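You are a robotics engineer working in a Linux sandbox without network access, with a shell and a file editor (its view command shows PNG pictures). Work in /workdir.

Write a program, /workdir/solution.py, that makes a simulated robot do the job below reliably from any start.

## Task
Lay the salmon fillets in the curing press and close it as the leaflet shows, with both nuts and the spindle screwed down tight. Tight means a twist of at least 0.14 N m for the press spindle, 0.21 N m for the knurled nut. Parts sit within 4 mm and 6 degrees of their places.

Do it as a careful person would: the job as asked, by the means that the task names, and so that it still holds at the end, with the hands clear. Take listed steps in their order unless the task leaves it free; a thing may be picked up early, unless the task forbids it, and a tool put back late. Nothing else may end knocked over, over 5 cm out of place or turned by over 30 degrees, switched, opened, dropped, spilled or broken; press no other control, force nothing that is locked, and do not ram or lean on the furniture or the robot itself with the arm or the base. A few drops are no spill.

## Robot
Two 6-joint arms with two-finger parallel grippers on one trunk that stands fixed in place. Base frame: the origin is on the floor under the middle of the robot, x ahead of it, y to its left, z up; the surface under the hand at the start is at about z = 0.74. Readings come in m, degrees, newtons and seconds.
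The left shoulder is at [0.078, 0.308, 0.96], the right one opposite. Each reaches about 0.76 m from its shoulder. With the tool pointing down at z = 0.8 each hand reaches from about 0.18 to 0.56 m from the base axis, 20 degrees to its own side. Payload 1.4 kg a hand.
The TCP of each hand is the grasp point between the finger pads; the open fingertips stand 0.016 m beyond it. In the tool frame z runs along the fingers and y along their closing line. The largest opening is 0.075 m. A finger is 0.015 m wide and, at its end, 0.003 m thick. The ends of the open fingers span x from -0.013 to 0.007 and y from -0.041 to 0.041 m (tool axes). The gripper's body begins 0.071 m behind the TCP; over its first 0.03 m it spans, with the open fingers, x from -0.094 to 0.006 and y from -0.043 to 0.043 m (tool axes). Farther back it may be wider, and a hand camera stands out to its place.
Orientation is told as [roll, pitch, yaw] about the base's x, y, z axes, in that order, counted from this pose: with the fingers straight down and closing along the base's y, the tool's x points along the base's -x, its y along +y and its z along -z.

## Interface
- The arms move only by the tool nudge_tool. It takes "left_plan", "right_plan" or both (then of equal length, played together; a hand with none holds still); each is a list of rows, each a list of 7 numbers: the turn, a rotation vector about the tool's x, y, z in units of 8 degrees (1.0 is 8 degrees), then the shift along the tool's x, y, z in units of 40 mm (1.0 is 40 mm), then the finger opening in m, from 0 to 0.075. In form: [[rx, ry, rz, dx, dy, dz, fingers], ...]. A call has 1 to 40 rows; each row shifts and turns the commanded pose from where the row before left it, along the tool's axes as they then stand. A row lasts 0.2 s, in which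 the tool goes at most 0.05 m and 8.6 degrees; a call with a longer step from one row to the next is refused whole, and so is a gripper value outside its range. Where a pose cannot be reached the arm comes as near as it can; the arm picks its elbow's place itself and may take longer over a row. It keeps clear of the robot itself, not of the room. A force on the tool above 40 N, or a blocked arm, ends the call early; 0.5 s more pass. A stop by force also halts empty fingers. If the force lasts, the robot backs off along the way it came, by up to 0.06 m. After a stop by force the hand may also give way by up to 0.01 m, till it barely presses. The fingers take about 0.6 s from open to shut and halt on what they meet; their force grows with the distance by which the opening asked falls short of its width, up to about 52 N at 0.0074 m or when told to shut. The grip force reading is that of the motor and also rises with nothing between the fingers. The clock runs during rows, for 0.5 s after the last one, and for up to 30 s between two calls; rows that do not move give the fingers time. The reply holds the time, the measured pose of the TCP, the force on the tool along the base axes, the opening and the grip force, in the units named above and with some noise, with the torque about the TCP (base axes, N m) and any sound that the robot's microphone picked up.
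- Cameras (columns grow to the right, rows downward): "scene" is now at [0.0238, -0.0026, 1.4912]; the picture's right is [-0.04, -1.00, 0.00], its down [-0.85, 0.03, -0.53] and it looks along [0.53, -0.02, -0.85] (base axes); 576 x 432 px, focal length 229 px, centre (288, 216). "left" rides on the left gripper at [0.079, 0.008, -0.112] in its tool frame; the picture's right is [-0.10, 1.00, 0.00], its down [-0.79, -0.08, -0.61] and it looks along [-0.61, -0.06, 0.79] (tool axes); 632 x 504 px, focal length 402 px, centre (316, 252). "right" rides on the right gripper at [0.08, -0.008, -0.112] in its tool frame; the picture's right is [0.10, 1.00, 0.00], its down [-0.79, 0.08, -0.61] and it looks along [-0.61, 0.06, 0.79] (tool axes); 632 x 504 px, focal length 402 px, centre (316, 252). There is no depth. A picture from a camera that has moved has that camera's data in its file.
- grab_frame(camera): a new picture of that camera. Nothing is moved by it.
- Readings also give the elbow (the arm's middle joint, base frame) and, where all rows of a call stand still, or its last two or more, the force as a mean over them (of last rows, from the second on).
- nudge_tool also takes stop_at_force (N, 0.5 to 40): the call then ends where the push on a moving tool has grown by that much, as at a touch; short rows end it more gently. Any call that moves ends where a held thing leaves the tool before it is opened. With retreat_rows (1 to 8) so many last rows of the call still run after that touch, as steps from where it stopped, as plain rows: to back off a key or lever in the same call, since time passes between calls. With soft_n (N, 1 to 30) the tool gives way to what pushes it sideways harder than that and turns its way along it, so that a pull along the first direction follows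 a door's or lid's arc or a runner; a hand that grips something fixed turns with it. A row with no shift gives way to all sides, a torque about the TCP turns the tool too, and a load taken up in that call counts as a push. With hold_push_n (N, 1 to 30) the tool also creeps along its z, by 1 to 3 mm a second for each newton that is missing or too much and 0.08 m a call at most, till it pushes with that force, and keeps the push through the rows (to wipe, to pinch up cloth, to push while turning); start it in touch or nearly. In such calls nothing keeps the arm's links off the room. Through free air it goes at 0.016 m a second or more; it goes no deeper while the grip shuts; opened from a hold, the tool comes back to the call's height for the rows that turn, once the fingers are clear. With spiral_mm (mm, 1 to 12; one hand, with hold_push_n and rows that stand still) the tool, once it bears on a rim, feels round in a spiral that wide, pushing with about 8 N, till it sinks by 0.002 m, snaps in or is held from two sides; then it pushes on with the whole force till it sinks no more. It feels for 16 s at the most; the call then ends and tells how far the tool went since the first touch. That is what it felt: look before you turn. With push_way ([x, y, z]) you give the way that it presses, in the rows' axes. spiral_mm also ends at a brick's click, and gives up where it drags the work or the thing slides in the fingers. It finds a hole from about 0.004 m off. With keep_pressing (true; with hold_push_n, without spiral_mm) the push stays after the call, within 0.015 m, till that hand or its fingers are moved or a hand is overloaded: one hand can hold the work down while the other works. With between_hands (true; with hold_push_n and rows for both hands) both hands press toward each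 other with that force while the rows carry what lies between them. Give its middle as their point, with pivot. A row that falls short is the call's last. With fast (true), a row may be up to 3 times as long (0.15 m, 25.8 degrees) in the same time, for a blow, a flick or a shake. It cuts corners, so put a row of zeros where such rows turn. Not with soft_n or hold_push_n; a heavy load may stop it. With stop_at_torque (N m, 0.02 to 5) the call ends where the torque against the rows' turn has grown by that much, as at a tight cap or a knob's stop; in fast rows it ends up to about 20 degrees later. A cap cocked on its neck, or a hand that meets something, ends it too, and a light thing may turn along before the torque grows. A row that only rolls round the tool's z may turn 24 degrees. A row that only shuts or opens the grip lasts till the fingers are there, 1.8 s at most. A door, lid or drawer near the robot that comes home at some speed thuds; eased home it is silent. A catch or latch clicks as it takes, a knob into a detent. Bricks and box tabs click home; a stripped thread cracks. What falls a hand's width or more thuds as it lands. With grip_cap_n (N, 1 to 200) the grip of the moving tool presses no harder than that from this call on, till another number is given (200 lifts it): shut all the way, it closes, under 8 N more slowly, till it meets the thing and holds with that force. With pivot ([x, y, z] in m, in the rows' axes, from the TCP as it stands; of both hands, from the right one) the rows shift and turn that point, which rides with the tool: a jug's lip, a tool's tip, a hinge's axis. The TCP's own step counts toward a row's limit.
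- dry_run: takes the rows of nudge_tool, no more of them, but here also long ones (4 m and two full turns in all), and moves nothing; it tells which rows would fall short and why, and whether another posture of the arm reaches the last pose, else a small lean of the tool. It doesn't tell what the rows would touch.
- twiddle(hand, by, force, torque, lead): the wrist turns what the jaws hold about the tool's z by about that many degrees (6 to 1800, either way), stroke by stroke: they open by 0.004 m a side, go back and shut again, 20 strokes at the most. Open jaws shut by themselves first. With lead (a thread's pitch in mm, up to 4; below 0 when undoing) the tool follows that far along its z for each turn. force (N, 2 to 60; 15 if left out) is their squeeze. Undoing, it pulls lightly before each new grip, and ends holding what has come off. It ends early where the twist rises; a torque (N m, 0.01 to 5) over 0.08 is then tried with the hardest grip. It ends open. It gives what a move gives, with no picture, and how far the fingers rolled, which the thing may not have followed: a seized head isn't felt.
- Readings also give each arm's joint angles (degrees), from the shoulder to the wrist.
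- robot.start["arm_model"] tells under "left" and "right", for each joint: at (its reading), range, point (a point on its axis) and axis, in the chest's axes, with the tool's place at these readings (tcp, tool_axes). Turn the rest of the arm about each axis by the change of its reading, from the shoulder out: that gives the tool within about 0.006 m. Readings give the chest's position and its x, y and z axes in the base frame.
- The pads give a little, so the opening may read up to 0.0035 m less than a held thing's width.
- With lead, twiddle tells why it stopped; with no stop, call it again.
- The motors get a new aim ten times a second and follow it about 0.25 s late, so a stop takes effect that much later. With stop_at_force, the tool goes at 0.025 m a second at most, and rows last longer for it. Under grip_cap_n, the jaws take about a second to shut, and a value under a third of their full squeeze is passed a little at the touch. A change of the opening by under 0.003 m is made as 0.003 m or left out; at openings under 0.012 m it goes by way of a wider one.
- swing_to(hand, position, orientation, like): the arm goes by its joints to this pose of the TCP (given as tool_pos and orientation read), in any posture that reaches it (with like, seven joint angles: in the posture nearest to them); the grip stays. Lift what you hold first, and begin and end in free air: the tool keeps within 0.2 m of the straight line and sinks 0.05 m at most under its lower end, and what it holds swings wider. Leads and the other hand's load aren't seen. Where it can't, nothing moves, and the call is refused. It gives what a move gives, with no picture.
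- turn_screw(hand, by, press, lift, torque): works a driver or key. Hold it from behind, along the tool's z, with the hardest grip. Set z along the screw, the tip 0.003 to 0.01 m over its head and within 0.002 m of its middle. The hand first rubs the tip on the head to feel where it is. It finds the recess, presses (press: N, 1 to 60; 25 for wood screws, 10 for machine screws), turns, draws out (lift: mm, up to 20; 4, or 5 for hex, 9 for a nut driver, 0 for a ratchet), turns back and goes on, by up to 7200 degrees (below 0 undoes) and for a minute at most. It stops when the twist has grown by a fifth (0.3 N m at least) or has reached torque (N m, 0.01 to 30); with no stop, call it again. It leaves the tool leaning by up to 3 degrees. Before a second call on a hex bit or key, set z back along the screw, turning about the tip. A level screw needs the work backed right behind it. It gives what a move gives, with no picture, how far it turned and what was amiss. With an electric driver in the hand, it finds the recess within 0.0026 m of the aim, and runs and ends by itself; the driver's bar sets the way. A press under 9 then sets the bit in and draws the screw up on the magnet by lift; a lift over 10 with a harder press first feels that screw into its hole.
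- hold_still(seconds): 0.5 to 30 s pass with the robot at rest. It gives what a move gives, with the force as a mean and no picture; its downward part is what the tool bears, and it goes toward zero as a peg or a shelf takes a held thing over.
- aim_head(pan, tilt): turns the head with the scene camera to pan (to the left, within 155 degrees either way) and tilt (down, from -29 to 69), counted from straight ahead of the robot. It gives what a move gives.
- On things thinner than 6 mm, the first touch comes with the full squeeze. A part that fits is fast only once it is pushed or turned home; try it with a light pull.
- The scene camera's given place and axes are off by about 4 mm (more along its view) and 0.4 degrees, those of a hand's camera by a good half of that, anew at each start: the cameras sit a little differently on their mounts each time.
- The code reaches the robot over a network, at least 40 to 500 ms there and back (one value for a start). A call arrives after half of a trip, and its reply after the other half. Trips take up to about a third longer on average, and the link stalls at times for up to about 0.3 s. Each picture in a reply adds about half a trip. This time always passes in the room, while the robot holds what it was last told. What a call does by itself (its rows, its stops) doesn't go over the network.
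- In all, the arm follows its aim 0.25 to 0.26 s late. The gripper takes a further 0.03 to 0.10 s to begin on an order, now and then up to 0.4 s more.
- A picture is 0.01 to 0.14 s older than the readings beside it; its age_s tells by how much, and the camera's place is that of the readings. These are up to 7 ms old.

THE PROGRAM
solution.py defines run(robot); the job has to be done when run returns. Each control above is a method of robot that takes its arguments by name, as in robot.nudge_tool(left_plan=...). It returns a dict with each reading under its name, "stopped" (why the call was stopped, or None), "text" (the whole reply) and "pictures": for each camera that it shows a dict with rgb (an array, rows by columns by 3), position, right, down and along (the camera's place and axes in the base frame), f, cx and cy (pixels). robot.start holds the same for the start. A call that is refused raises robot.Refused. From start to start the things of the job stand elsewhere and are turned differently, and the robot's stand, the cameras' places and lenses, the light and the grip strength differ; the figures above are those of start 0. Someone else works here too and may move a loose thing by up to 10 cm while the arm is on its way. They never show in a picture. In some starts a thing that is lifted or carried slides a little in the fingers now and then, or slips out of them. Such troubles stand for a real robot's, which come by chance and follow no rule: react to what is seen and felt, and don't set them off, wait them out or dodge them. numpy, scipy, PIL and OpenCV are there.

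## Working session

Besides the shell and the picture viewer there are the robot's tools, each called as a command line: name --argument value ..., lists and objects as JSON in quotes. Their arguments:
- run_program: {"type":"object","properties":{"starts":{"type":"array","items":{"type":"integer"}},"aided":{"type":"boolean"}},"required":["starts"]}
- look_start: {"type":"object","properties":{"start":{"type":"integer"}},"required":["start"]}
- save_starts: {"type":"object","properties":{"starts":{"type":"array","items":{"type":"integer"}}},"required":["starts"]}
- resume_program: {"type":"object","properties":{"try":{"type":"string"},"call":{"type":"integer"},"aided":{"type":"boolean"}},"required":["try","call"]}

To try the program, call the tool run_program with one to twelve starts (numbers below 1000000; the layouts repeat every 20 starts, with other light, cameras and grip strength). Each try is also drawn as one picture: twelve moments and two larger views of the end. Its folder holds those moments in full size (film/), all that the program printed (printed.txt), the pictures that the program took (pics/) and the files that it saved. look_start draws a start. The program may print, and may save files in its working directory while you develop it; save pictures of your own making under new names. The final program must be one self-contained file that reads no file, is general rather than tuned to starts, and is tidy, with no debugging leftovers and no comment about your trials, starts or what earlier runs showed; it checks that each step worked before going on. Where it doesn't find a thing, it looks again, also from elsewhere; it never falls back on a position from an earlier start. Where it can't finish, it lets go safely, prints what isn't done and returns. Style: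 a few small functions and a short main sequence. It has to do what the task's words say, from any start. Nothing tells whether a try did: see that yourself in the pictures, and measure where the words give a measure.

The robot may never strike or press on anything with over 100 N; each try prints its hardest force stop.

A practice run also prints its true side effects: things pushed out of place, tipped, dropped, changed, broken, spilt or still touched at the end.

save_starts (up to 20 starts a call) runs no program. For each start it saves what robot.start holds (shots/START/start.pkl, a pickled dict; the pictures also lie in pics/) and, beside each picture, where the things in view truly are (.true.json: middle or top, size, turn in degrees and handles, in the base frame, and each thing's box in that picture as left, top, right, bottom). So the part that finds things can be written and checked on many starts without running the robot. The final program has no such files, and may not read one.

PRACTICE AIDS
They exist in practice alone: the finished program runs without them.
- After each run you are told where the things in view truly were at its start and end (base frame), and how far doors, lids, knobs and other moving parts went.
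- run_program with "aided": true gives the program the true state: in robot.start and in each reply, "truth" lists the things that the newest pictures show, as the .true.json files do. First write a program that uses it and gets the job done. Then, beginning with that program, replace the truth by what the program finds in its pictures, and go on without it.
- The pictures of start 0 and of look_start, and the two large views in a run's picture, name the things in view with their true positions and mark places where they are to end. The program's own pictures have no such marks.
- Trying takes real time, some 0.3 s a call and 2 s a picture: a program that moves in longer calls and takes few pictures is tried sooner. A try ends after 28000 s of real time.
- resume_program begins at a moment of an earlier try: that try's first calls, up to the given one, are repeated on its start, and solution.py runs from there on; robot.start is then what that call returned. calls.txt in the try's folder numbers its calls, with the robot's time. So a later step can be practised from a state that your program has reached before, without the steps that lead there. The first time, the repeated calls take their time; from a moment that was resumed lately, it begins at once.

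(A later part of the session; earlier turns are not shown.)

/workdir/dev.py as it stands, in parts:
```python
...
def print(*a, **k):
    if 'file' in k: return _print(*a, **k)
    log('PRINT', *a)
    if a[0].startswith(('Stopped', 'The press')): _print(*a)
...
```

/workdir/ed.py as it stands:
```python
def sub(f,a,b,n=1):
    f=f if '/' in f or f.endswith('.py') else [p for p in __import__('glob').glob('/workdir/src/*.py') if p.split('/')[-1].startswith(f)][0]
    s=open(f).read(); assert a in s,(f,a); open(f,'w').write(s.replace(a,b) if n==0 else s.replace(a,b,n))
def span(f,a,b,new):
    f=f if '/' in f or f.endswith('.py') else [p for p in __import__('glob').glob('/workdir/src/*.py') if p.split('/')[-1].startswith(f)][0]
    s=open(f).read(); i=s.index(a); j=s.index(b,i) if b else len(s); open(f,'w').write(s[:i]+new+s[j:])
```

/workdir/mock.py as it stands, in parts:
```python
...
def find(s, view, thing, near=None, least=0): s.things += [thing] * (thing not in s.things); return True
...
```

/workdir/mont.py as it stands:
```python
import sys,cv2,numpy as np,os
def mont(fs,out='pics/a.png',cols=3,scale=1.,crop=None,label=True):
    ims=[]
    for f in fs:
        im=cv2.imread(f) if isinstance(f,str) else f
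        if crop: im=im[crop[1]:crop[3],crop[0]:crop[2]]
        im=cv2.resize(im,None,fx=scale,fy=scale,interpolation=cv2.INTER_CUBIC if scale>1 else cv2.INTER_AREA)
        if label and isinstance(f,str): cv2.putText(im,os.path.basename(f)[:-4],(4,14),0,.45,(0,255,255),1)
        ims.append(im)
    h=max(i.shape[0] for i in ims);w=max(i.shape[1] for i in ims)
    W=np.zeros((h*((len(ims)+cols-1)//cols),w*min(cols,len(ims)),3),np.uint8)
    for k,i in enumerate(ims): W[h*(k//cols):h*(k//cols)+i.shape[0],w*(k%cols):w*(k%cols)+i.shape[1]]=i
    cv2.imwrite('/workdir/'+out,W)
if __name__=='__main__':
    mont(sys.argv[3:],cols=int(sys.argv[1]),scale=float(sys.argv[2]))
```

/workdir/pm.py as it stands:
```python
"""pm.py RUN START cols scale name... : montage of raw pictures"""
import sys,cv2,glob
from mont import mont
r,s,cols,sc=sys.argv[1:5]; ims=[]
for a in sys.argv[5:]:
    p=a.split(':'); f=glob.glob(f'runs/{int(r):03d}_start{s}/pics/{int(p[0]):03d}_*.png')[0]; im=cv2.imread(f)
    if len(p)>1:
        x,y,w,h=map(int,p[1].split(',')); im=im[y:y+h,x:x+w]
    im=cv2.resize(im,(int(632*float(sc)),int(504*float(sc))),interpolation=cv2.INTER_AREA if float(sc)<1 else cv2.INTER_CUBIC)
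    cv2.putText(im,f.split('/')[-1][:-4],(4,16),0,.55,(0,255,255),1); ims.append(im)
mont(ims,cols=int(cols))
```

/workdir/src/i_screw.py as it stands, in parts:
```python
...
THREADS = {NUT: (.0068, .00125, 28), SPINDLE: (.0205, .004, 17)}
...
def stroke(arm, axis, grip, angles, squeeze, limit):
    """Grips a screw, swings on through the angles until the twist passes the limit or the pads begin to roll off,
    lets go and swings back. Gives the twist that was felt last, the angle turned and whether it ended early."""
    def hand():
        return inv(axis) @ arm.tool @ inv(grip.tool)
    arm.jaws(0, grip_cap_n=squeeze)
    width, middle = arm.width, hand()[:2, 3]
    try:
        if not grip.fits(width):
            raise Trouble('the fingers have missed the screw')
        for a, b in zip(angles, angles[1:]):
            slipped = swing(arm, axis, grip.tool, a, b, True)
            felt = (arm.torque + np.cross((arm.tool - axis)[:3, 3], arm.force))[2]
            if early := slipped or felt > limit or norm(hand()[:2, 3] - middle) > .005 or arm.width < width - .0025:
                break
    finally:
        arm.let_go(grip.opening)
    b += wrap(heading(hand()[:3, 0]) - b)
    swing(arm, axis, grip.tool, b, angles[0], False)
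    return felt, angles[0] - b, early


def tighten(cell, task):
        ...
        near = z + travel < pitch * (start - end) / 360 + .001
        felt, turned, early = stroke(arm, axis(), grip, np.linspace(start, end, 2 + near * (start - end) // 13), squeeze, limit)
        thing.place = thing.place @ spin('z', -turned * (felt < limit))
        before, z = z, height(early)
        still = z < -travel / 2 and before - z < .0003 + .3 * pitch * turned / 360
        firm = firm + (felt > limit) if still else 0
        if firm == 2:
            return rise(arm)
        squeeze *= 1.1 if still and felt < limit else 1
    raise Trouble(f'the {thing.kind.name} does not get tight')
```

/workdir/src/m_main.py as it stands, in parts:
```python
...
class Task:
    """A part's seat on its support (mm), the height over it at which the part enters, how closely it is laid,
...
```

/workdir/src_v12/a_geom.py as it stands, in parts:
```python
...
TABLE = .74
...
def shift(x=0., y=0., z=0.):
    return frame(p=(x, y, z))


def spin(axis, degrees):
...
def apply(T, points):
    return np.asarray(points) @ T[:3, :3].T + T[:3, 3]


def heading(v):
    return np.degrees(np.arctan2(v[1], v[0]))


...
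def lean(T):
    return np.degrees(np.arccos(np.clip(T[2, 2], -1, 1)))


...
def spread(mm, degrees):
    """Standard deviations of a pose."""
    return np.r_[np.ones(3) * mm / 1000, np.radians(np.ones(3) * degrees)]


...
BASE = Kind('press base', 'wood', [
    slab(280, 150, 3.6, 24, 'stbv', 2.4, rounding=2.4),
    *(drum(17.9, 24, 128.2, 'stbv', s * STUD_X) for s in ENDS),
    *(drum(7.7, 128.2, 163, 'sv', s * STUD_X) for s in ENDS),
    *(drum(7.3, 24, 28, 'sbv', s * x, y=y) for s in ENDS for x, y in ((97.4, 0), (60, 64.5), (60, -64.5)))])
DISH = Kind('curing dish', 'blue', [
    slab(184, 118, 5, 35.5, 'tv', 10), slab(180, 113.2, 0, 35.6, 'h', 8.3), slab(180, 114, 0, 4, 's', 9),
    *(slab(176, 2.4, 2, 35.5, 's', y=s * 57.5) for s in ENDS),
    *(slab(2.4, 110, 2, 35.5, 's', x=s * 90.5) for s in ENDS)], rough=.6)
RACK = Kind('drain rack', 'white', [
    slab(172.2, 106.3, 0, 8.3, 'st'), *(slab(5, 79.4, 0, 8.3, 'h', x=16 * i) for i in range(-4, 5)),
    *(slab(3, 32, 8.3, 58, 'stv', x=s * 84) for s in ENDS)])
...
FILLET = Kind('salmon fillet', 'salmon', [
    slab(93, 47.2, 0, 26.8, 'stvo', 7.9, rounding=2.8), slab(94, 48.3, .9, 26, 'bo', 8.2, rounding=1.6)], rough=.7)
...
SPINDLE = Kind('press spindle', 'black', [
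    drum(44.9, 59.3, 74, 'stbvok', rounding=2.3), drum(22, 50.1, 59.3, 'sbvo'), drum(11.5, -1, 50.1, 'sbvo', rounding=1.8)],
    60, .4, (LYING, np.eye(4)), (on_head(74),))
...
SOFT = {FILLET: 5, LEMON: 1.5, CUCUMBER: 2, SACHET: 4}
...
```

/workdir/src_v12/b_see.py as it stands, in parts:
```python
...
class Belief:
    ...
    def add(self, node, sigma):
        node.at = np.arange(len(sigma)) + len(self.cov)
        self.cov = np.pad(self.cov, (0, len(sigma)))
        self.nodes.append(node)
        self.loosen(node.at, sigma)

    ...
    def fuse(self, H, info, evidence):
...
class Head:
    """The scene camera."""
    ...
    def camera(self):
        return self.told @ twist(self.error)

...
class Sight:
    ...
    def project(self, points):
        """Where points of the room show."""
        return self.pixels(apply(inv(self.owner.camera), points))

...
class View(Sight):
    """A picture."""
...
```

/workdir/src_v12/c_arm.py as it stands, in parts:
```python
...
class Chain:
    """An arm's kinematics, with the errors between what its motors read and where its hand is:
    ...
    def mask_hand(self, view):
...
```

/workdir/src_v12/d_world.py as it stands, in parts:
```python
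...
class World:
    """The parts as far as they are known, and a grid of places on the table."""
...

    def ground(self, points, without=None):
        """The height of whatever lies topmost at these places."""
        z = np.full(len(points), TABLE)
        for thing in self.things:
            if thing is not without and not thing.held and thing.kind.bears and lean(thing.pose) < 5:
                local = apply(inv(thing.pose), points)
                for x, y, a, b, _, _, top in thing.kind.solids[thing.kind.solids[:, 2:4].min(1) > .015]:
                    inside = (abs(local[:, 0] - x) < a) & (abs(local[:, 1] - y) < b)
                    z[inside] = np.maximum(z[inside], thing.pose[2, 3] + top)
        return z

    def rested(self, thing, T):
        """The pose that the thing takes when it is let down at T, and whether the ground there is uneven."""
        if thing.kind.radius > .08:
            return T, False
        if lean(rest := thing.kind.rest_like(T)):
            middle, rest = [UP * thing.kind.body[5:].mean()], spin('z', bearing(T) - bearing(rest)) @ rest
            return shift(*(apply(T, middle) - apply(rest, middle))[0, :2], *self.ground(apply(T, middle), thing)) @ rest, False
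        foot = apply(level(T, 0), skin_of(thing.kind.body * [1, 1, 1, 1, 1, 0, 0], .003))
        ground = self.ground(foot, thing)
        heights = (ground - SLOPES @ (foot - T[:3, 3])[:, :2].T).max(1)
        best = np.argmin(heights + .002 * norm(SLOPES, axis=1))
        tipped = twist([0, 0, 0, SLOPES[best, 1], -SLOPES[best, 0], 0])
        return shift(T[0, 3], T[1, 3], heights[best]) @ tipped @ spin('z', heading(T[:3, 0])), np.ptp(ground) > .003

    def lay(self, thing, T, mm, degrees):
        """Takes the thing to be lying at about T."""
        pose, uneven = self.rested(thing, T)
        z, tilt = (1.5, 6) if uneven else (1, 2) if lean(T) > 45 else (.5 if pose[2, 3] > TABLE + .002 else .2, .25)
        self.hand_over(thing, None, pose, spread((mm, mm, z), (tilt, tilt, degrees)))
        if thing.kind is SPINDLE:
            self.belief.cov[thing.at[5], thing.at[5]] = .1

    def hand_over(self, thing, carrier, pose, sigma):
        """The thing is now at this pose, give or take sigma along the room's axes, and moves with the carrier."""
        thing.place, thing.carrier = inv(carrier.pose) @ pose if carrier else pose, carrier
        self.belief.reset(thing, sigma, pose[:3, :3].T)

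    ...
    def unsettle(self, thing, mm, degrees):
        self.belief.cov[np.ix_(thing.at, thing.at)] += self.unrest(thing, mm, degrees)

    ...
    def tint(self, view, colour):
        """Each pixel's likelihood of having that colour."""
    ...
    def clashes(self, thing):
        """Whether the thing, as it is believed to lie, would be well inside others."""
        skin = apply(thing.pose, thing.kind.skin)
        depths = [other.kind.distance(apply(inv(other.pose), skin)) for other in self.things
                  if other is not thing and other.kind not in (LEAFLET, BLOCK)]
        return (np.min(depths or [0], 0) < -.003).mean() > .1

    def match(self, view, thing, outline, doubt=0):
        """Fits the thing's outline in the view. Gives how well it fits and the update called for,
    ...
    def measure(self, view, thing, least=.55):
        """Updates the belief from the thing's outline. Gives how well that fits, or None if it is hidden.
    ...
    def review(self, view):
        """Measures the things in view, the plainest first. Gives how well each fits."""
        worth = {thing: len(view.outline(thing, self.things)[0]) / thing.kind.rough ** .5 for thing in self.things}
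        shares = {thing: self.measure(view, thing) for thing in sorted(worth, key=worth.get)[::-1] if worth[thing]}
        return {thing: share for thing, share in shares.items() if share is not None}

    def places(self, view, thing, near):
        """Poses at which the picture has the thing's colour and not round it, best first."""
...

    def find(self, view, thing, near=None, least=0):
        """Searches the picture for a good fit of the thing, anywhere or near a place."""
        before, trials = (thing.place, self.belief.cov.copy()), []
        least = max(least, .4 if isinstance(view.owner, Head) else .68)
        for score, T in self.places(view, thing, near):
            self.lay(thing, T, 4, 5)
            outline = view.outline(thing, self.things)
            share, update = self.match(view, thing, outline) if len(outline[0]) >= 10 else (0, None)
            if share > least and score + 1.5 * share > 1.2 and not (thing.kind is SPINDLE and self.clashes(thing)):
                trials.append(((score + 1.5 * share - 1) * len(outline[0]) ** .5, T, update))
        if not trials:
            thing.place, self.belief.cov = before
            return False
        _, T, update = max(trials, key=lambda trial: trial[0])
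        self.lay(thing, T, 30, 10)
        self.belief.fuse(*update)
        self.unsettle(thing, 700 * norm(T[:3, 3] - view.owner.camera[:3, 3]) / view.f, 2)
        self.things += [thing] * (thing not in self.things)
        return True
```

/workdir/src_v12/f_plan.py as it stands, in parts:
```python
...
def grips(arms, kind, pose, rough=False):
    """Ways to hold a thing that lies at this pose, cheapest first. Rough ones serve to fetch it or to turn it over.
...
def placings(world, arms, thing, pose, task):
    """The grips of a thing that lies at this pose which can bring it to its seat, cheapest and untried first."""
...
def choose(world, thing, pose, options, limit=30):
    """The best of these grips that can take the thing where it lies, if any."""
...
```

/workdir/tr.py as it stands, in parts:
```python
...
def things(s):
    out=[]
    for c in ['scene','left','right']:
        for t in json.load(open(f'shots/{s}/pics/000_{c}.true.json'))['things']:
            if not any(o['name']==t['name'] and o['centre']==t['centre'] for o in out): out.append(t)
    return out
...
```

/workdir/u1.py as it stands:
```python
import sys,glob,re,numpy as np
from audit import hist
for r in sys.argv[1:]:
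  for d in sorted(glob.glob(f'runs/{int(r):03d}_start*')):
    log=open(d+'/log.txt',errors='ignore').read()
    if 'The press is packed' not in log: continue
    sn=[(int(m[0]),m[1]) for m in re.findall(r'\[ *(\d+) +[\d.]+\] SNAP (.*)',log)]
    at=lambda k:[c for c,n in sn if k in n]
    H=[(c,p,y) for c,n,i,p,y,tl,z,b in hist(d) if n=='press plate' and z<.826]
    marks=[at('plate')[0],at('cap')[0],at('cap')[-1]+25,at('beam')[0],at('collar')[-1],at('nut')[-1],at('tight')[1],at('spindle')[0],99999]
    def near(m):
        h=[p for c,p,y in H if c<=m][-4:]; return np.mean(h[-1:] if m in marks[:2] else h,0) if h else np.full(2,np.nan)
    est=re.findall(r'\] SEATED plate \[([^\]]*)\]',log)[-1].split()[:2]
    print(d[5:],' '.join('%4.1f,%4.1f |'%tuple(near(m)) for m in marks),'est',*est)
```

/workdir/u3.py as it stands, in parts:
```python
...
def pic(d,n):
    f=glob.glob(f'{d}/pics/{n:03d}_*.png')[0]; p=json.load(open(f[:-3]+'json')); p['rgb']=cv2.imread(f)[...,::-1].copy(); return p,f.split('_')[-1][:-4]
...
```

```bash
cd /workdir && cat > p1.py <<'EOF'
from ed import *
sub('i_',"- middle) > .005 or","- middle) > .007 or")
sub('i_',"squeeze *= 1.1 if still and felt < limit else 1","squeeze += (1.8 * THREADS[thing.kind][2] - squeeze) / 8 * (still and felt < limit)")
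EOF
python3 p1.py; sed -n '/^class Kind/,$p' src/a_geom.py
```

```text
class Kind:
    """A sort of part: its colour, its model and how rough that is (mm), the turn after which it looks the
    same (0 if round), the ways in which it is laid on the table, and those in which a fall may leave it."""

    def __init__(self, name, colour, pieces, period=180, rough=.15, rests=(np.eye(4),), tumbles=()):
        self.name, self.colour, self.period, self.rough = name, colour, period, rough
        self.rests, self.tumbles = rests, tumbles
        self.body, self.bears = pieces[0].size, pieces[0].size[2] > .04
        self.edges = np.array([row for piece in pieces for row in edges_of(*piece)])
        self.solids = np.array([piece.size for piece in pieces if 's' in piece.marks])
        self.faces = [faces_of(size) for size in self.solids]
        self.radius = max(norm(centre) + r for _, _, centre, r in self.faces)
        self.skin = np.vstack([skin_of(size, max(.01, self.radius / 15)) for size in self.solids])
        x, y, a, b, r, z0, z1 = self.body
        self.core = np.random.default_rng(0).permutation(
            skin_of((x, y, .9 * a, .9 * b, .9 * r, (z0 + z1) / 2, (z0 + z1) / 2), a / 4))[:80]
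        self.box = (self.skin.max(0) + self.skin.min(0)) / 2, np.ptp(self.skin, axis=0) / 2

    def stances(self, fallen):
        """The poses in which it may lie at a spot."""
        step = np.clip(.7 / self.radius, 4, 15)
        return [spin('z', turn) @ rest for rest in self.rests + self.tumbles * fallen
                for turn in np.arange(0, 360 if sideways(rest) else self.period or 1, step)
                if self is not LEAFLET or abs(wrap(turn)) < 15]

    def rest_like(self, T):
        """The way to lie that is most like the pose T."""
        rest = min(self.rests + self.tumbles, key=lambda rest: abs(lean(rest) - lean(T)))
        return rest @ spin('z', (180 - heading(T[2])) * sideways(rest))

    def distance(self, points):
        """Signed distance of points in the part's frame from the part."""
        x, y, a, b, r, z0, z1 = self.solids.T[:, :, None]
        dx, dy = abs(points[:, 0] - x) - a + r, abs(points[:, 1] - y) - b + r
        flat = np.hypot(np.maximum(dx, 0), np.maximum(dy, 0)) + np.minimum(np.maximum(dx, dy), 0) - r
        dz = np.maximum(points[:, 2] - z1, z0 - points[:, 2])
        return (np.hypot(np.maximum(flat, 0), np.maximum(dz, 0)) + np.minimum(np.maximum(flat, dz), 0)).min(0)

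    def hides(self, eye, points):
        """Which points the part hides from the eye, all in the part's frame."""
        hidden = np.zeros(len(points), bool)
        length = norm(points - eye, axis=1)
        rays = (points - eye) / length[:, None]
        for normals, offsets, centre, radius in self.faces:
            k = np.flatnonzero(norm(centre - eye) ** 2 - (rays @ (centre - eye)) ** 2 < radius ** 2)
            slope = rays[k] @ normals.T + 1e-12
            t = (offsets - .0003 - normals @ eye) / slope
            enter, leave = np.where(slope < 0, t, 0).max(1), np.where(slope > 0, t, 9).min(1)
            hidden[k] |= enter < np.minimum(leave, length[k] - .0005)
        return hidden


def on_rim(diameter, height):
    return shift(-height / 2000, 0, diameter / 2000) @ spin('y', 90)


def on_head(height):
    return shift(z=height / 1000) @ spin('y', 180)


ENDS = (-1, 1)
STUD_X = 118
BASE = Kind('press base', 'wood', [
    slab(280, 150, 3.6, 24, 'stbv', 2.4, rounding=2.4),
    *(drum(17.9, 24, 128.2, 'stbv', s * STUD_X) for s in ENDS),
    *(drum(7.7, 128.2, 163, 'sv', s * STUD_X) for s in ENDS),
    *(drum(7.3, 24, 28, 'sbv', s * x, y=y) for s in ENDS for x, y in ((97.4, 0), (60, 64.5), (60, -64.5)))])
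DISH = Kind('curing dish', 'blue', [
    slab(184, 118, 5, 35.5, 'tv', 10), slab(180, 113.2, 0, 35.6, 'h', 8.3), slab(180, 114, 0, 4, 's', 9),
    *(slab(176, 2.4, 2, 35.5, 's', y=s * 57.5) for s in ENDS),
    *(slab(2.4, 110, 2, 35.5, 's', x=s * 90.5) for s in ENDS)], rough=.6)
RACK = Kind('drain rack', 'white', [
    slab(172.2, 106.3, 0, 8.3, 'st'), *(slab(5, 79.4, 0, 8.3, 'h', x=16 * i) for i in range(-4, 5)),
    *(slab(3, 32, 8.3, 58, 'stv', x=s * 84) for s in ENDS)])
SACHET = Kind('juniper sachet', 'linen', [
    slab(70, 22.3, -.3, 18.3, 'stbvo', 7.8, rounding=7.8), slab(2.2, 23, 0, 18.5, 't')], rough=.4)
FILLET = Kind('salmon fillet', 'salmon', [
    slab(93, 47.2, 0, 26.8, 'stvo', 7.9, rounding=2.8), slab(94, 48.3, .9, 26, 'bo', 8.2, rounding=1.6)], rough=.7)
LEMON = Kind('lemon slice', 'yellow', [drum(41.7, .3, 9.7, 'stbv')], 0, .25)
CUCUMBER = Kind('cucumber slice', 'green', [drum(40.9, .3, 9.8, 'stbv')], 0, .25)
PLATE = Kind('press plate', 'white', [slab(156, 103.8, .6, 7.4, 'stbv'), drum(27, 7.4, 25.9, 'stbv')])
CAP = Kind('thrust cap', 'steel', [drum(37.3, .2, 14.1, 'stbv'), drum(31.6, .2, 8.4, 'u')], 0,
           tumbles=(on_rim(37.3, 14), on_head(14.1)))
BEAM = Kind('press beam', 'wood', [
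    slab(272, 38.1, .4, 20, 'stbv'), drum(12.5, 0, 20, 'h'), *(drum(9, 0, 20, 'h', s * STUD_X) for s in ENDS)])
COLLAR = Kind('collar', 'red', [drum(27.7, 1, 8.9, 'stbv'), drum(8.8, 0, 8.9, 'hu')], 0, .25, tumbles=(on_rim(27.7, 9),))
NUT = Kind('knurled nut', 'brass', [
    drum(29.6, 5.1, 16.1, 'stbv'), drum(17.8, 0, 5.1, 'sbv'), drum(8.1, 0, 16.1, 'h'), drum(8.8, 0, 16.1, 'u')],
    0, tumbles=(on_rim(29.6, 21), on_head(16.1)))
LYING = shift(-.06, 0, .0058) @ spin('y', 74)
SPINDLE = Kind('press spindle', 'black', [
    drum(44.9, 59.3, 74, 'stbvok', rounding=2.3), drum(22, 50.1, 59.3, 'sbvo'), drum(11.5, -1, 50.1, 'sbvo', rounding=1.8)],
    60, .4, (LYING, np.eye(4)), (on_head(74),))
BLOCK = Kind('spindle block', 'wood', [slab(60, 60, 0, 33.8, 'stbv'), drum(13.3, 0, 33.8, 'h')], 90, .3)
BOARD = Kind('cutting board', 'blue salmon yellow green', [slab(260, 125, 0, 8, 'st', 3)], rough=1.2)
LEAFLET = Kind('leaflet', 'white', [slab(297, 420, -4, 0, 'st', x=148.5)], 360, 6, (shift(z=.004) @ spin('y', -60),))
# Soft parts are squeezed no harder than this (N). Fitted parts go on or into another with little play, laid ones lie free.
SOFT = {FILLET: 5, LEMON: 1.5, CUCUMBER: 2, SACHET: 4}
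FITTED, LAID = (CAP, BEAM, COLLAR, NUT, SPINDLE), (RACK, PLATE, *SOFT)
```

```bash
cd /workdir && python3 pm.py 043 200 3 0.8 203 206 208 213 222 && ls runs/043_start200/pics | grep png | sed -n 195,230p | tr '\n' ' '; cat runs/043_start200/printed.txt | head -30
```

```text
salmon fillet: the left arm was stopped: stopped in row 10 (left hand): the held thing left the tool; the commanded pose is now the measured one
salmon fillet: the salmon fillet has moved
salmon fillet: the salmon fillet has moved
salmon fillet: the salmon fillet has moved
salmon fillet: the salmon fillet is not where it was
salmon fillet: the salmon fillet is not where it was
salmon fillet: the salmon fillet is not where it was
salmon fillet: the salmon fillet has moved
salmon fillet: the salmon fillet has moved
salmon fillet: the salmon fillet has moved
salmon fillet: the salmon fillet has moved
salmon fillet: the salmon fillet is not in the hand as it should be
salmon fillet: the salmon fillet has moved
salmon fillet: the salmon fillet is not where it was
salmon fillet: the salmon fillet is not where it was
salmon fillet: the salmon fillet is not where it was
salmon fillet: the salmon fillet is not where it was
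salmon fillet: the salmon fillet is not where it was
salmon fillet: the salmon fillet has moved
salmon fillet: the salmon fillet is not where it was
salmon fillet: the salmon fillet is not where it was
salmon fillet: the salmon fillet is not where it was
salmon fillet: the salmon fillet is not where it was
salmon fillet: the salmon fillet has moved
salmon fillet: the salmon fillet is not where it was
salmon fillet: the salmon fillet has moved
salmon fillet: the salmon fillet has moved
salmon fillet: the salmon fillet is not in the hand as it should be
salmon fillet: the salmon fillet has moved
salmon fillet: the salmon fillet has moved
```

View /workdir/pics/a.png

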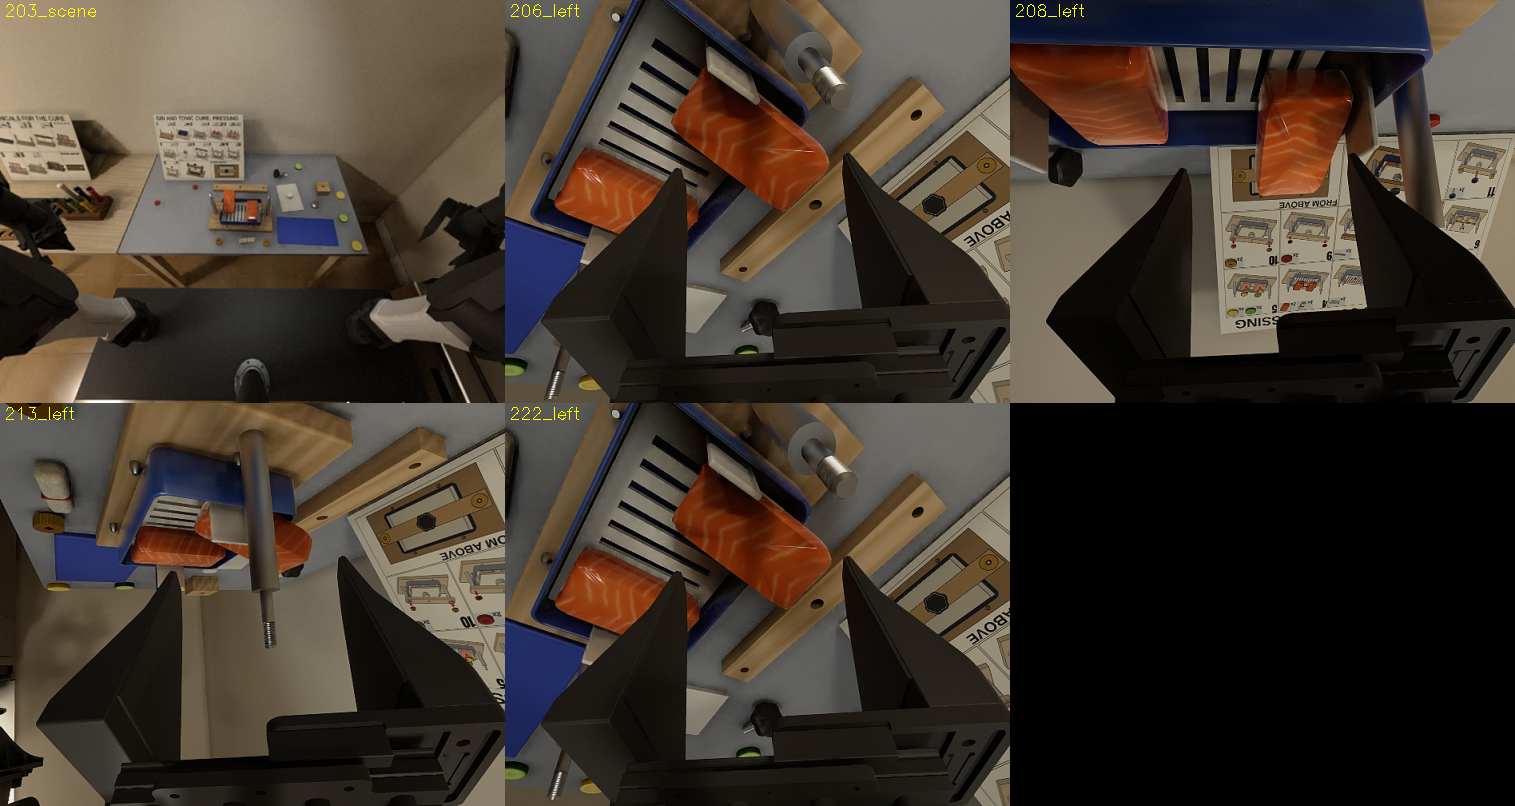

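```bash
cd /workdir && cat > p1.py <<'EOF'
from ed import *
sub('d_','''    def ground(self, points, without=None):
        """The height of whatever lies topmost at these places."""''','''    def ground(self, points, without=None, rims=False):
        """The height of whatever lies topmost at these places; thin rims may count too."""''')
sub('d_','''thing.kind.solids[thing.kind.solids[:, 2:4].min(1) > .015]:
                    inside = (abs(local[:, 0] - x) < a) & (abs(local[:, 1] - y) < b)''','''thing.kind.solids[rims | (thing.kind.solids[:, 2:4].min(1) > .015)]:
                    inside = (abs(local[:, 0] - x) < max(a, .002)) & (abs(local[:, 1] - y) < max(b, .002))''')
sub('d_','def rested(self, thing, T):','def rested(self, thing, T, rims):')
sub('d_','ground = self.ground(foot, thing)','ground = self.ground(foot, thing, rims)')
sub('d_','''    def lay(self, thing, T, mm, degrees):
        """Takes the thing to be lying at about T."""
        pose, uneven = self.rested(thing, T)''','''    def lay(self, thing, T, mm, degrees, rims=False):
        """Takes the thing to be lying at about T."""
        pose, uneven = self.rested(thing, T, rims)''')
span('d_','    def find(self, view',None,'''    def find(self, view, thing, near=None, least=0):
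        """Searches the picture for a good fit of the thing, anywhere or near a place.
        A soft one that fell may be propped on a rim, and so nearer than it seems."""
        before, trials, eye = (thing.place, self.belief.cov.copy()), [], view.owner.camera[:3, 3]
        least = max(least, .4 if isinstance(view.owner, Head) else .68)
        lifts = np.arange(0, .03, .007) if thing.fallen and thing.kind in SOFT else [0]
        for (score, T), lift in itertools.product(self.places(view, thing, near), lifts):
            T = shift(*(eye - T[:3, 3]) * lift / (eye[2] - T[2, 3])) @ T
            self.lay(thing, T, 4, 5, lift > 0)
            outline = view.outline(thing, self.things)
            share, update = self.match(view, thing, outline) if len(outline[0]) >= 10 else (0, None)
            if share > least and score + 1.5 * share > 1.2 and not (thing.kind is SPINDLE and self.clashes(thing)):
                trials.append(((score + 1.5 * share - 1) * len(outline[0]) ** .5, T, lift, update))
        if not trials:
            thing.place, self.belief.cov = before
            return False
        _, T, lift, update = max(trials, key=lambda trial: trial[0])
        self.lay(thing, T, 30, 10, lift > 0)
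        self.belief.fuse(*update)
        self.unsettle(thing, 700 * norm(T[:3, 3] - eye) / view.f, 2)
        self.things += [thing] * (thing not in self.things)
        return True
''')
EOF
python3 p1.py; grep -n "rested(" src/*.py dev.py mock.py; cat > u6.py <<'EOF'
from u3 import *
from mont import mont
import time
d='runs/043_start200'; ims=[]
for seq in ([206,213,222,208],[203,206,213,208],[213,206,208]):
    w=World(); h=Head(w.belief); c=Chain('left',w.belief)
    b=w.add(BASE); w.lay(b,shift(.483,.052,TABLE)@spin('z',-92),1,1); w.things.append(b)
    for k,T in ((DISH,shift(z=.024)),(RACK,shift(z=.028)),(FILLET,shift(.046,0,.036)@spin('z',90))):
        t=w.add(k); w.hand_over(t,b,b.pose@T,spread(1,.5)); w.things.append(t)
    f=w.add(FILLET); f.fallen=True
    def view(n):
        p,name=pic(d,n); v=View(p,h if name=='scene' else c)
        if name!='scene': c.mask_hand(v)
        return v
    for n in (203,213,206,222,213):
        v=view(n); w.tint(v,'table'); w.measure(v,b,.3); w.review(v)
    for n in seq:
        v=view(n); s=w.review(v); t0=time.time()
        if s.get(f,0)<.55: print('find',w.find(v,f,np.array([.5,.1,.8])),round(time.time()-t0,1),end=' ')
        print(n,round(s[b],2),round(s.get(f,0),2),apply(f.pose,[0,0,.013])*1000,round(heading(f.pose[:3,0])),round(lean(f.pose)))
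        im=v.rgb[...,::-1].copy()
        for u in v.project(apply(f.pose,v.outline(f,w.things)[0])): cv2.circle(im,tuple(int(a) for a in np.round(u)),1,(0,255,0),-1)
        ims.append(im)
    print()
mont(ims,cols=4,scale=.55)
EOF
python3 u6.py
```

```text
src/d_world.py:66:    def rested(self, thing, T, rims):
src/d_world.py:82:        pose, uneven = self.rested(thing, T, rims)
find True 3.3 206 0.95 0 [517.6 107.5 808. ] -180 20
213 0.95 0.82 [518.6 107.  805.9] -180 22
222 0.92 0.82 [518.6 106.9 805.8] -179 23
208 0.94 0.93 [518.8 106.9 805.6] -179 23

find True 0.6 203 0.97 0 [521.7 109.1 805.7] 179 18
206 0.95 0.94 [518.4 107.2 806.6] 179 19
213 0.95 0.8 [518.8 106.7 805.4] -180 22
208 0.95 0.94 [518.9 106.7 805.2] -179 22

find True 1.4 213 0.95 0 [536.4  -2.6 816.1] -179 8
find True 3.4 206 0.95 0.15 [517.9 107.3 807.2] 1 22
208 0.93 0.91 [518.4 106.7 806. ] 1 22
```

View /workdir/pics/a.png

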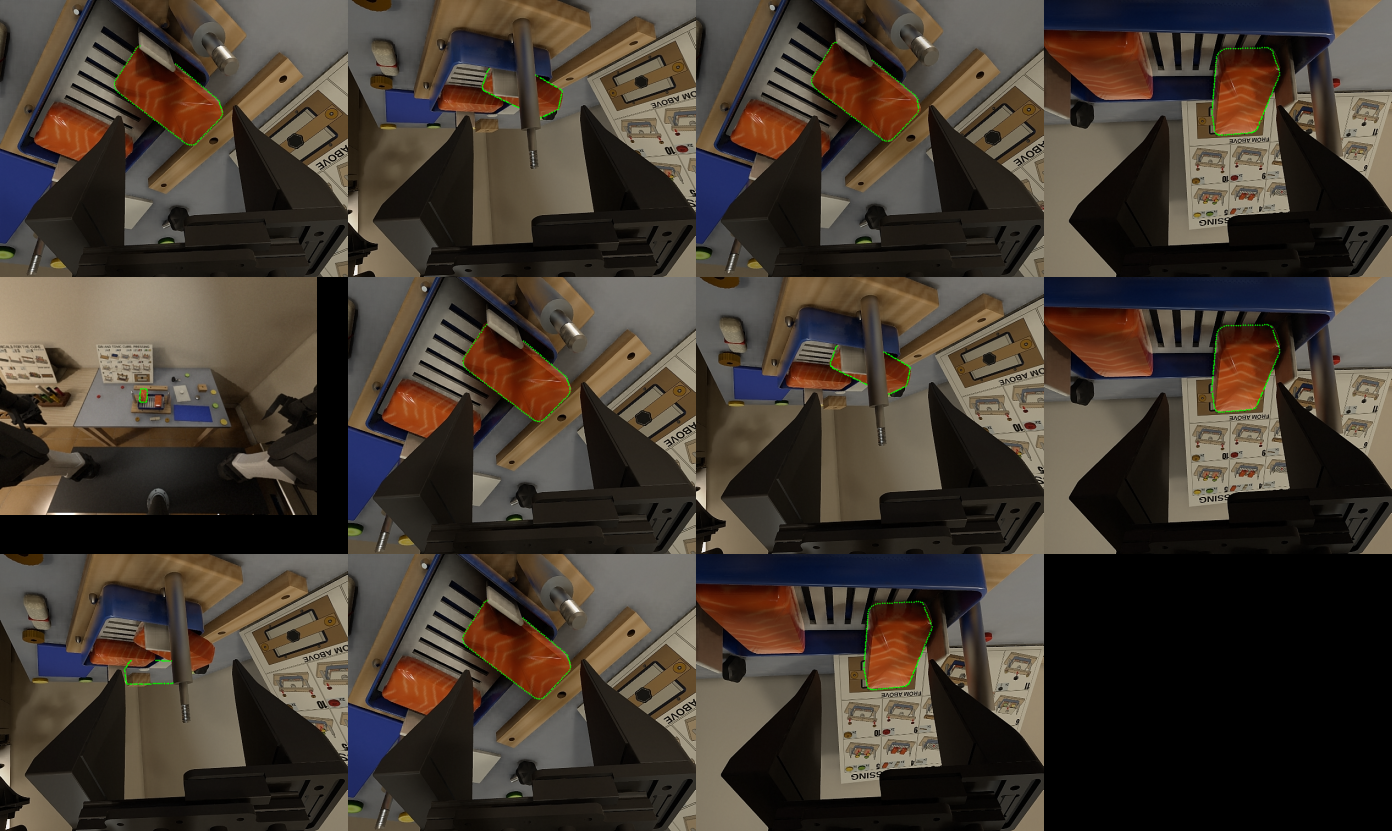

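```bash
cd /workdir && cat >> u6.py <<'EOF'
r=Chain('right',w.belief)
for a,o in ((c,r),(r,c)): a.load=None; a.other=o; a.failed=[]; a.ahead=[]
task=Task(FILLET,b,-46,0,36,90,18)
for brush in (0,.0015,.003):
    f.brush=brush
    for opts in (placings(w,(c,r),f,f.pose,task),grips((c,r),FILLET,f.pose,True)):
        g=choose(w,f,f.pose,opts); print(brush,len(opts),g and (round(g.cost,1),g.arm.name,g.site[:3,3]*1000,round(180-lean(g.tool)),g.opening))
EOF
python3 u6.py | tail -6; cat runs/043_start210/printed.txt | head -12; ls runs/043_start210/pics/*.png | wc -l
```

```text
0 46 (np.float64(4.4), 'right', array([-8.,  0., 18.]), 50, 0.07)
0 2002 (np.float64(2.6), 'left', array([ 8.,  0., 16.]), 0, 0.075)
0.0015 73 (np.float64(3.5), 'right', array([ 0.,  0., 18.]), 50, 0.07)
0.0015 2002 (np.float64(2.6), 'left', array([ 8.,  0., 16.]), 0, 0.075)
0.003 142 (np.float64(2.4), 'right', array([ 0.,  0., 18.]), 50, 0.061)
0.003 2002 (np.float64(2.6), 'left', array([ 0.,  0., 18.]), 50, 0.061)
salmon fillet: the salmon fillet has shifted in the hand
drain rack: the drain rack is not where it was
drain rack: the drain rack was not found
drain rack: the drain rack was not found
drain rack: the drain rack was not found
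drain rack: the drain rack was not found
drain rack: the drain rack was not found
drain rack: the drain rack was not found
drain rack: the drain rack was not found
drain rack: the drain rack was not found
drain rack: the drain rack was not found
drain rack: the drain rack was not found
508
```

```bash
cd /workdir && for d in runs/042_start*; do echo -n "${d: -3} "; grep -E "SEATED rack|TAKE rack" $d/log.txt | sed -E 's/^\[[^]]*\] //; s/turn/t/; s/ lean.*//; s/SEATED rack//; s/TAKE rack \[[^]]*\]/T/; s/ +/ /g' | tr '\n' '|'; echo; done; python3 audit.py 042 | cut -c1-220 | head -30
```

```text
140 T left cost 1.7 w32| [-0. -1.4 0.1] t 0.1| [ 0.2 -2.1 0. ] t 0.2|
141 T left cost 1.8 w32| [ 0.7 -0.4 0.1] t 0.0| [ 0.7 -0. 0.2] t 1.0|
142 T left cost 1.5 w3|NOT [-3. -1.3 -0. ] t 0.6|T right cost 1.7 w32| [ 1. -0.7 0.1] t 0.0| [ 0.6 -0.6 0. ] t -0.1|
143 T left cost 2.1 w3| [-0.8 -1.1 -0. ] t 0.1|NOT [ 3.5 -1.4 0.1] t 0.1|NOT [ 3.7 -1.5 0.1] t 0.1|T left cost 1.9 w32| [ 0.1 -1.1 0.1] t -0.3| [ 1.8 -0.7 0.1] t -0.1|
144 T left cost 1.6 w3| [-0.6 0.4 0.1] t -0.9| [-0.9 -0.3 0. ] t -0.6|
146 T left cost 2.4 w3| [ 0.6 -1.2 0. ] t 0.1| [ 0.4 -1.9 -0.1] t -0.1|
148 T left cost 1.7 w3| [-0.1 0.6 -0.1] t -0.4| [1.1 0.5 0.1] t -0.1|
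149 T left cost 1.7 w32| [0.4 0.4 0.1] t -0.1| [0.4 0.5 0. ] t 0.3|
151 T left cost 2.8 w32| [-0.5 0.5 0. ] t 0.1| [ 2.4 -0. 0.1] t -0.6|
152 T left cost 2.1 w32| [-0.3 -0.7 0.1] t -0.0| [ 0.4 -0.5 0.1] t -0.1|
156 T left cost 1.7 w32| [-0.2 0.9 0.1] t -0.2| [0.6 0.7 0.1] t -0.2|
159 T left cost 1.7 w3| [0.3 0. 0. ] t 0.5| [-0.8 -0.4 0.1] t 0.4|
140 dis 0.0 rac 2.2 sac 1.4 fil 1.2 fil 1.2 cuc 1.6 cuc 0.6 lem 1.0 lem 1.0 pla 1.4 cap 1.4 bea 1.0
141 dis 0.0 rac 1.0 sac 1.0 fil 2.0 fil 0.0 cuc 1.0 cuc 2.2 lem 2.0 lem 2.2 pla 2.2 cap 2.0 bea 1.4
142 dis 2.2 rac 2.2 sac 1.0 fil 1.5 fil 1.4 cuc 0.7 cuc 0.9 lem 1.5 lem 1.7 pla 1.4 cap 1.4 bea 1.0
143 dis 1.4 rac 2.0 sac 2.0 fil 2.2 fil 1.8 cuc 0.6 cuc 1.7 lem 1.9 lem 0.8 pla 2.0 cap 2.2 bea 1.0
144 dis 1.0 rac 1.4 sac 1.4 fil 1.0 fil 2.6 cuc 1.6 cuc 1.2 lem 0.7 lem 1.8 pla 4.0 cap 3.2 bea 1.4
146 dis 1.0 rac 1.4 sac 1.4 fil 0.2 fil 1.6 cuc 0.5 cuc 1.3 lem 0.9 lem 1.3 pla 2.8 cap 2.8 bea 0.0
148 dis 2.8 rac 1.4 sac 2.2 fil 2.0 fil 0.2 cuc 0.6 cuc 0.9 lem 1.7 lem 0.6 pla 0.0 cap 1.0 bea 1.0
149 dis 2.2 rac 1.4 sac 1.0 fil 2.0 fil 1.1 cuc 1.3 cuc 1.3 lem 0.9 lem 1.4 pla 1.4 cap 1.4 bea 0.0
151 dis 1.0 rac 2.2 sac 1.4 fil 2.0 fil 1.2 cuc 2.4 cuc 0.9 lem 0.4 lem 0.4 pla 0.0 cap 0.0 bea 0.0
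152 dis 1.0 rac 0.0 sac 1.0 fil 1.3 fil 1.0 cuc 0.6 cuc 0.9 lem 0.9 lem 0.6 pla 1.0 cap 1.0 bea 1.0
156 dis 1.0 rac 1.4 sac 0.0 fil 2.6 fil 1.8 cuc 1.6 cuc 0.7 lem 1.2 lem 1.3 pla 1.0 cap 1.4 bea 0.0
159 dis 2.0 rac 1.4 sac 2.0 fil 4.2 fil 1.3 cuc 1.3 cuc 1.6 lem 1.3 lem 1.0 pla 2.0 cap 2.2 bea 1.4
```

```bash
cd /workdir && python3 u1.py 042 | cut -c1-200; sed -n '/^class Thing/,/^class Belief/p' src/b_see.py | head -50
```

```text
042_start140  0.0, 0.0 | -0.0, 1.0 | -0.0, 1.0 | -0.0, 0.5 | -0.0, 1.0 | -0.0, 1.0 | -1.0,-1.0 | -1.0,-1.0 | -1.0,-1.0 | est -0.2 -0.2
042_start141  1.0, 1.0 |  1.0, 1.0 |  1.0, 1.0 |  1.0, 1.0 |  1.0, 1.0 |  1.0, 1.0 |  1.0, 2.0 |  1.0, 2.0 |  1.0, 2.0 | est -1.4 -0.9
042_start142  1.0, 0.1 |  1.0, 0.1 |  1.0, 0.1 |  1.0, 0.1 |  1.0, 0.1 |  1.0, 0.1 |  0.5, 0.8 |  0.9, 1.1 |  0.9, 1.1 | est -1.4 0.
042_start143  2.0,-0.4 |  2.0,-0.4 |  2.0,-0.4 |  2.0,-0.4 |  2.0,-0.4 |  2.0,-0.4 |  2.0,-0.2 |  2.0,-0.2 |  2.0,-0.2 | est -0.7 -0.5
042_start144 -1.0,-0.0 | -1.0, 2.0 | -1.0, 2.0 | -1.0, 2.0 | -1.0, 2.0 | -1.0, 2.0 | -0.8, 1.2 | -0.1, 4.0 | -0.1, 4.0 | est 1.1 -0.6
042_start146  1.0, 1.0 |  2.0, 2.0 |  2.0, 2.0 |  2.0, 2.0 |  2.0, 2.0 |  2.0, 2.0 |  2.0, 2.0 |  2.0, 2.0 |  2.0, 2.0 | est -1.8 -1.8
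042_start148  1.0,-0.0 |  0.0, 1.0 |  0.0, 1.0 |  0.0, 1.0 |  0.0, 1.0 |  0.0, 1.0 |  0.0, 0.0 |  0.0, 0.0 |  0.0, 0.0 | est -0. -0.4
042_start149 -1.0,-0.0 | -1.0,-0.0 | -1.0,-0.0 | -1.0,-0.0 | -1.0,-0.0 | -1.0,-0.0 | -1.0,-0.5 | -1.0,-1.0 | -1.0,-1.0 | est 0.1 0.3
042_start151  0.0, 0.0 |  0.0, 0.0 |  0.0, 0.0 |  0.0, 0.0 |  0.0, 0.0 |  0.0, 0.0 |  0.0, 0.0 |  0.0, 0.0 |  0.0, 0.0 | est 1.1 -0.2
042_start152  0.0, 0.0 |  1.0, 0.0 |  1.0, 0.0 |  1.0, 0.0 |  1.0, 0.0 |  1.0, 0.0 |  1.0,-0.0 |  1.0,-0.0 |  1.0,-0.0 | est -0.5 -0.1
042_start156  0.0, 0.0 |  1.0, 0.1 |  1.0, 0.1 |  1.0, 0.1 |  1.0, 0.1 |  0.9, 1.1 |  0.5,-0.2 |  0.1,-1.0 |  0.1,-1.0 | est -0.8 0.1
042_start159  2.0, 1.0 |  2.0,-0.0 |  2.0,-0.0 |  2.0,-0.0 |  2.0,-0.0 |  1.0,-0.0 |  2.0,-0.0 |  2.0,-0.0 |  2.0,-0.0 | est -2.5 0.3
class Thing:
    """A part. Its place counts from its carrier: the hand that holds it, or the base once it is in the press.
    To get at it, the fingers may brush light parts aside by its brush."""

    def __init__(self, kind, place=shift(z=-1)):
        self.kind, self.place, self.carrier = kind, place, None
        self.fallen, self.catches, self.brush = False, [], 0

    @property
    def held(self):
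        return isinstance(self.carrier, Chain)

    @property
    def pose(self):
        return self.carrier.pose @ self.place if self.carrier else self.place

    def sensitivity(self):
        return adjoint(self.pose)

    def correct(self, step):
        self.place = self.place @ twist(step)


class Head:
    """The scene camera."""
    SIGMA = spread((4, 4, 7), .4)

    def __init__(self, belief):
        self.name, self.error, self.told, self.white = 'scene', np.zeros(6), np.eye(4), None
        belief.add(self, self.SIGMA)

    @property
    def camera(self):
        return self.told @ twist(self.error)

    def take_place(self, told):
        self.told = told

    def sensitivity(self):
        return adjoint(self.camera)

    def correct(self, step):
        self.error += step


# ---------------------------------------------------------------- pictures

# The share of an outline that lies on edges, the error of its pose, and what the picture tells of that error.
Fit = collections.namedtuple('Fit', 'share error info evidence')
```

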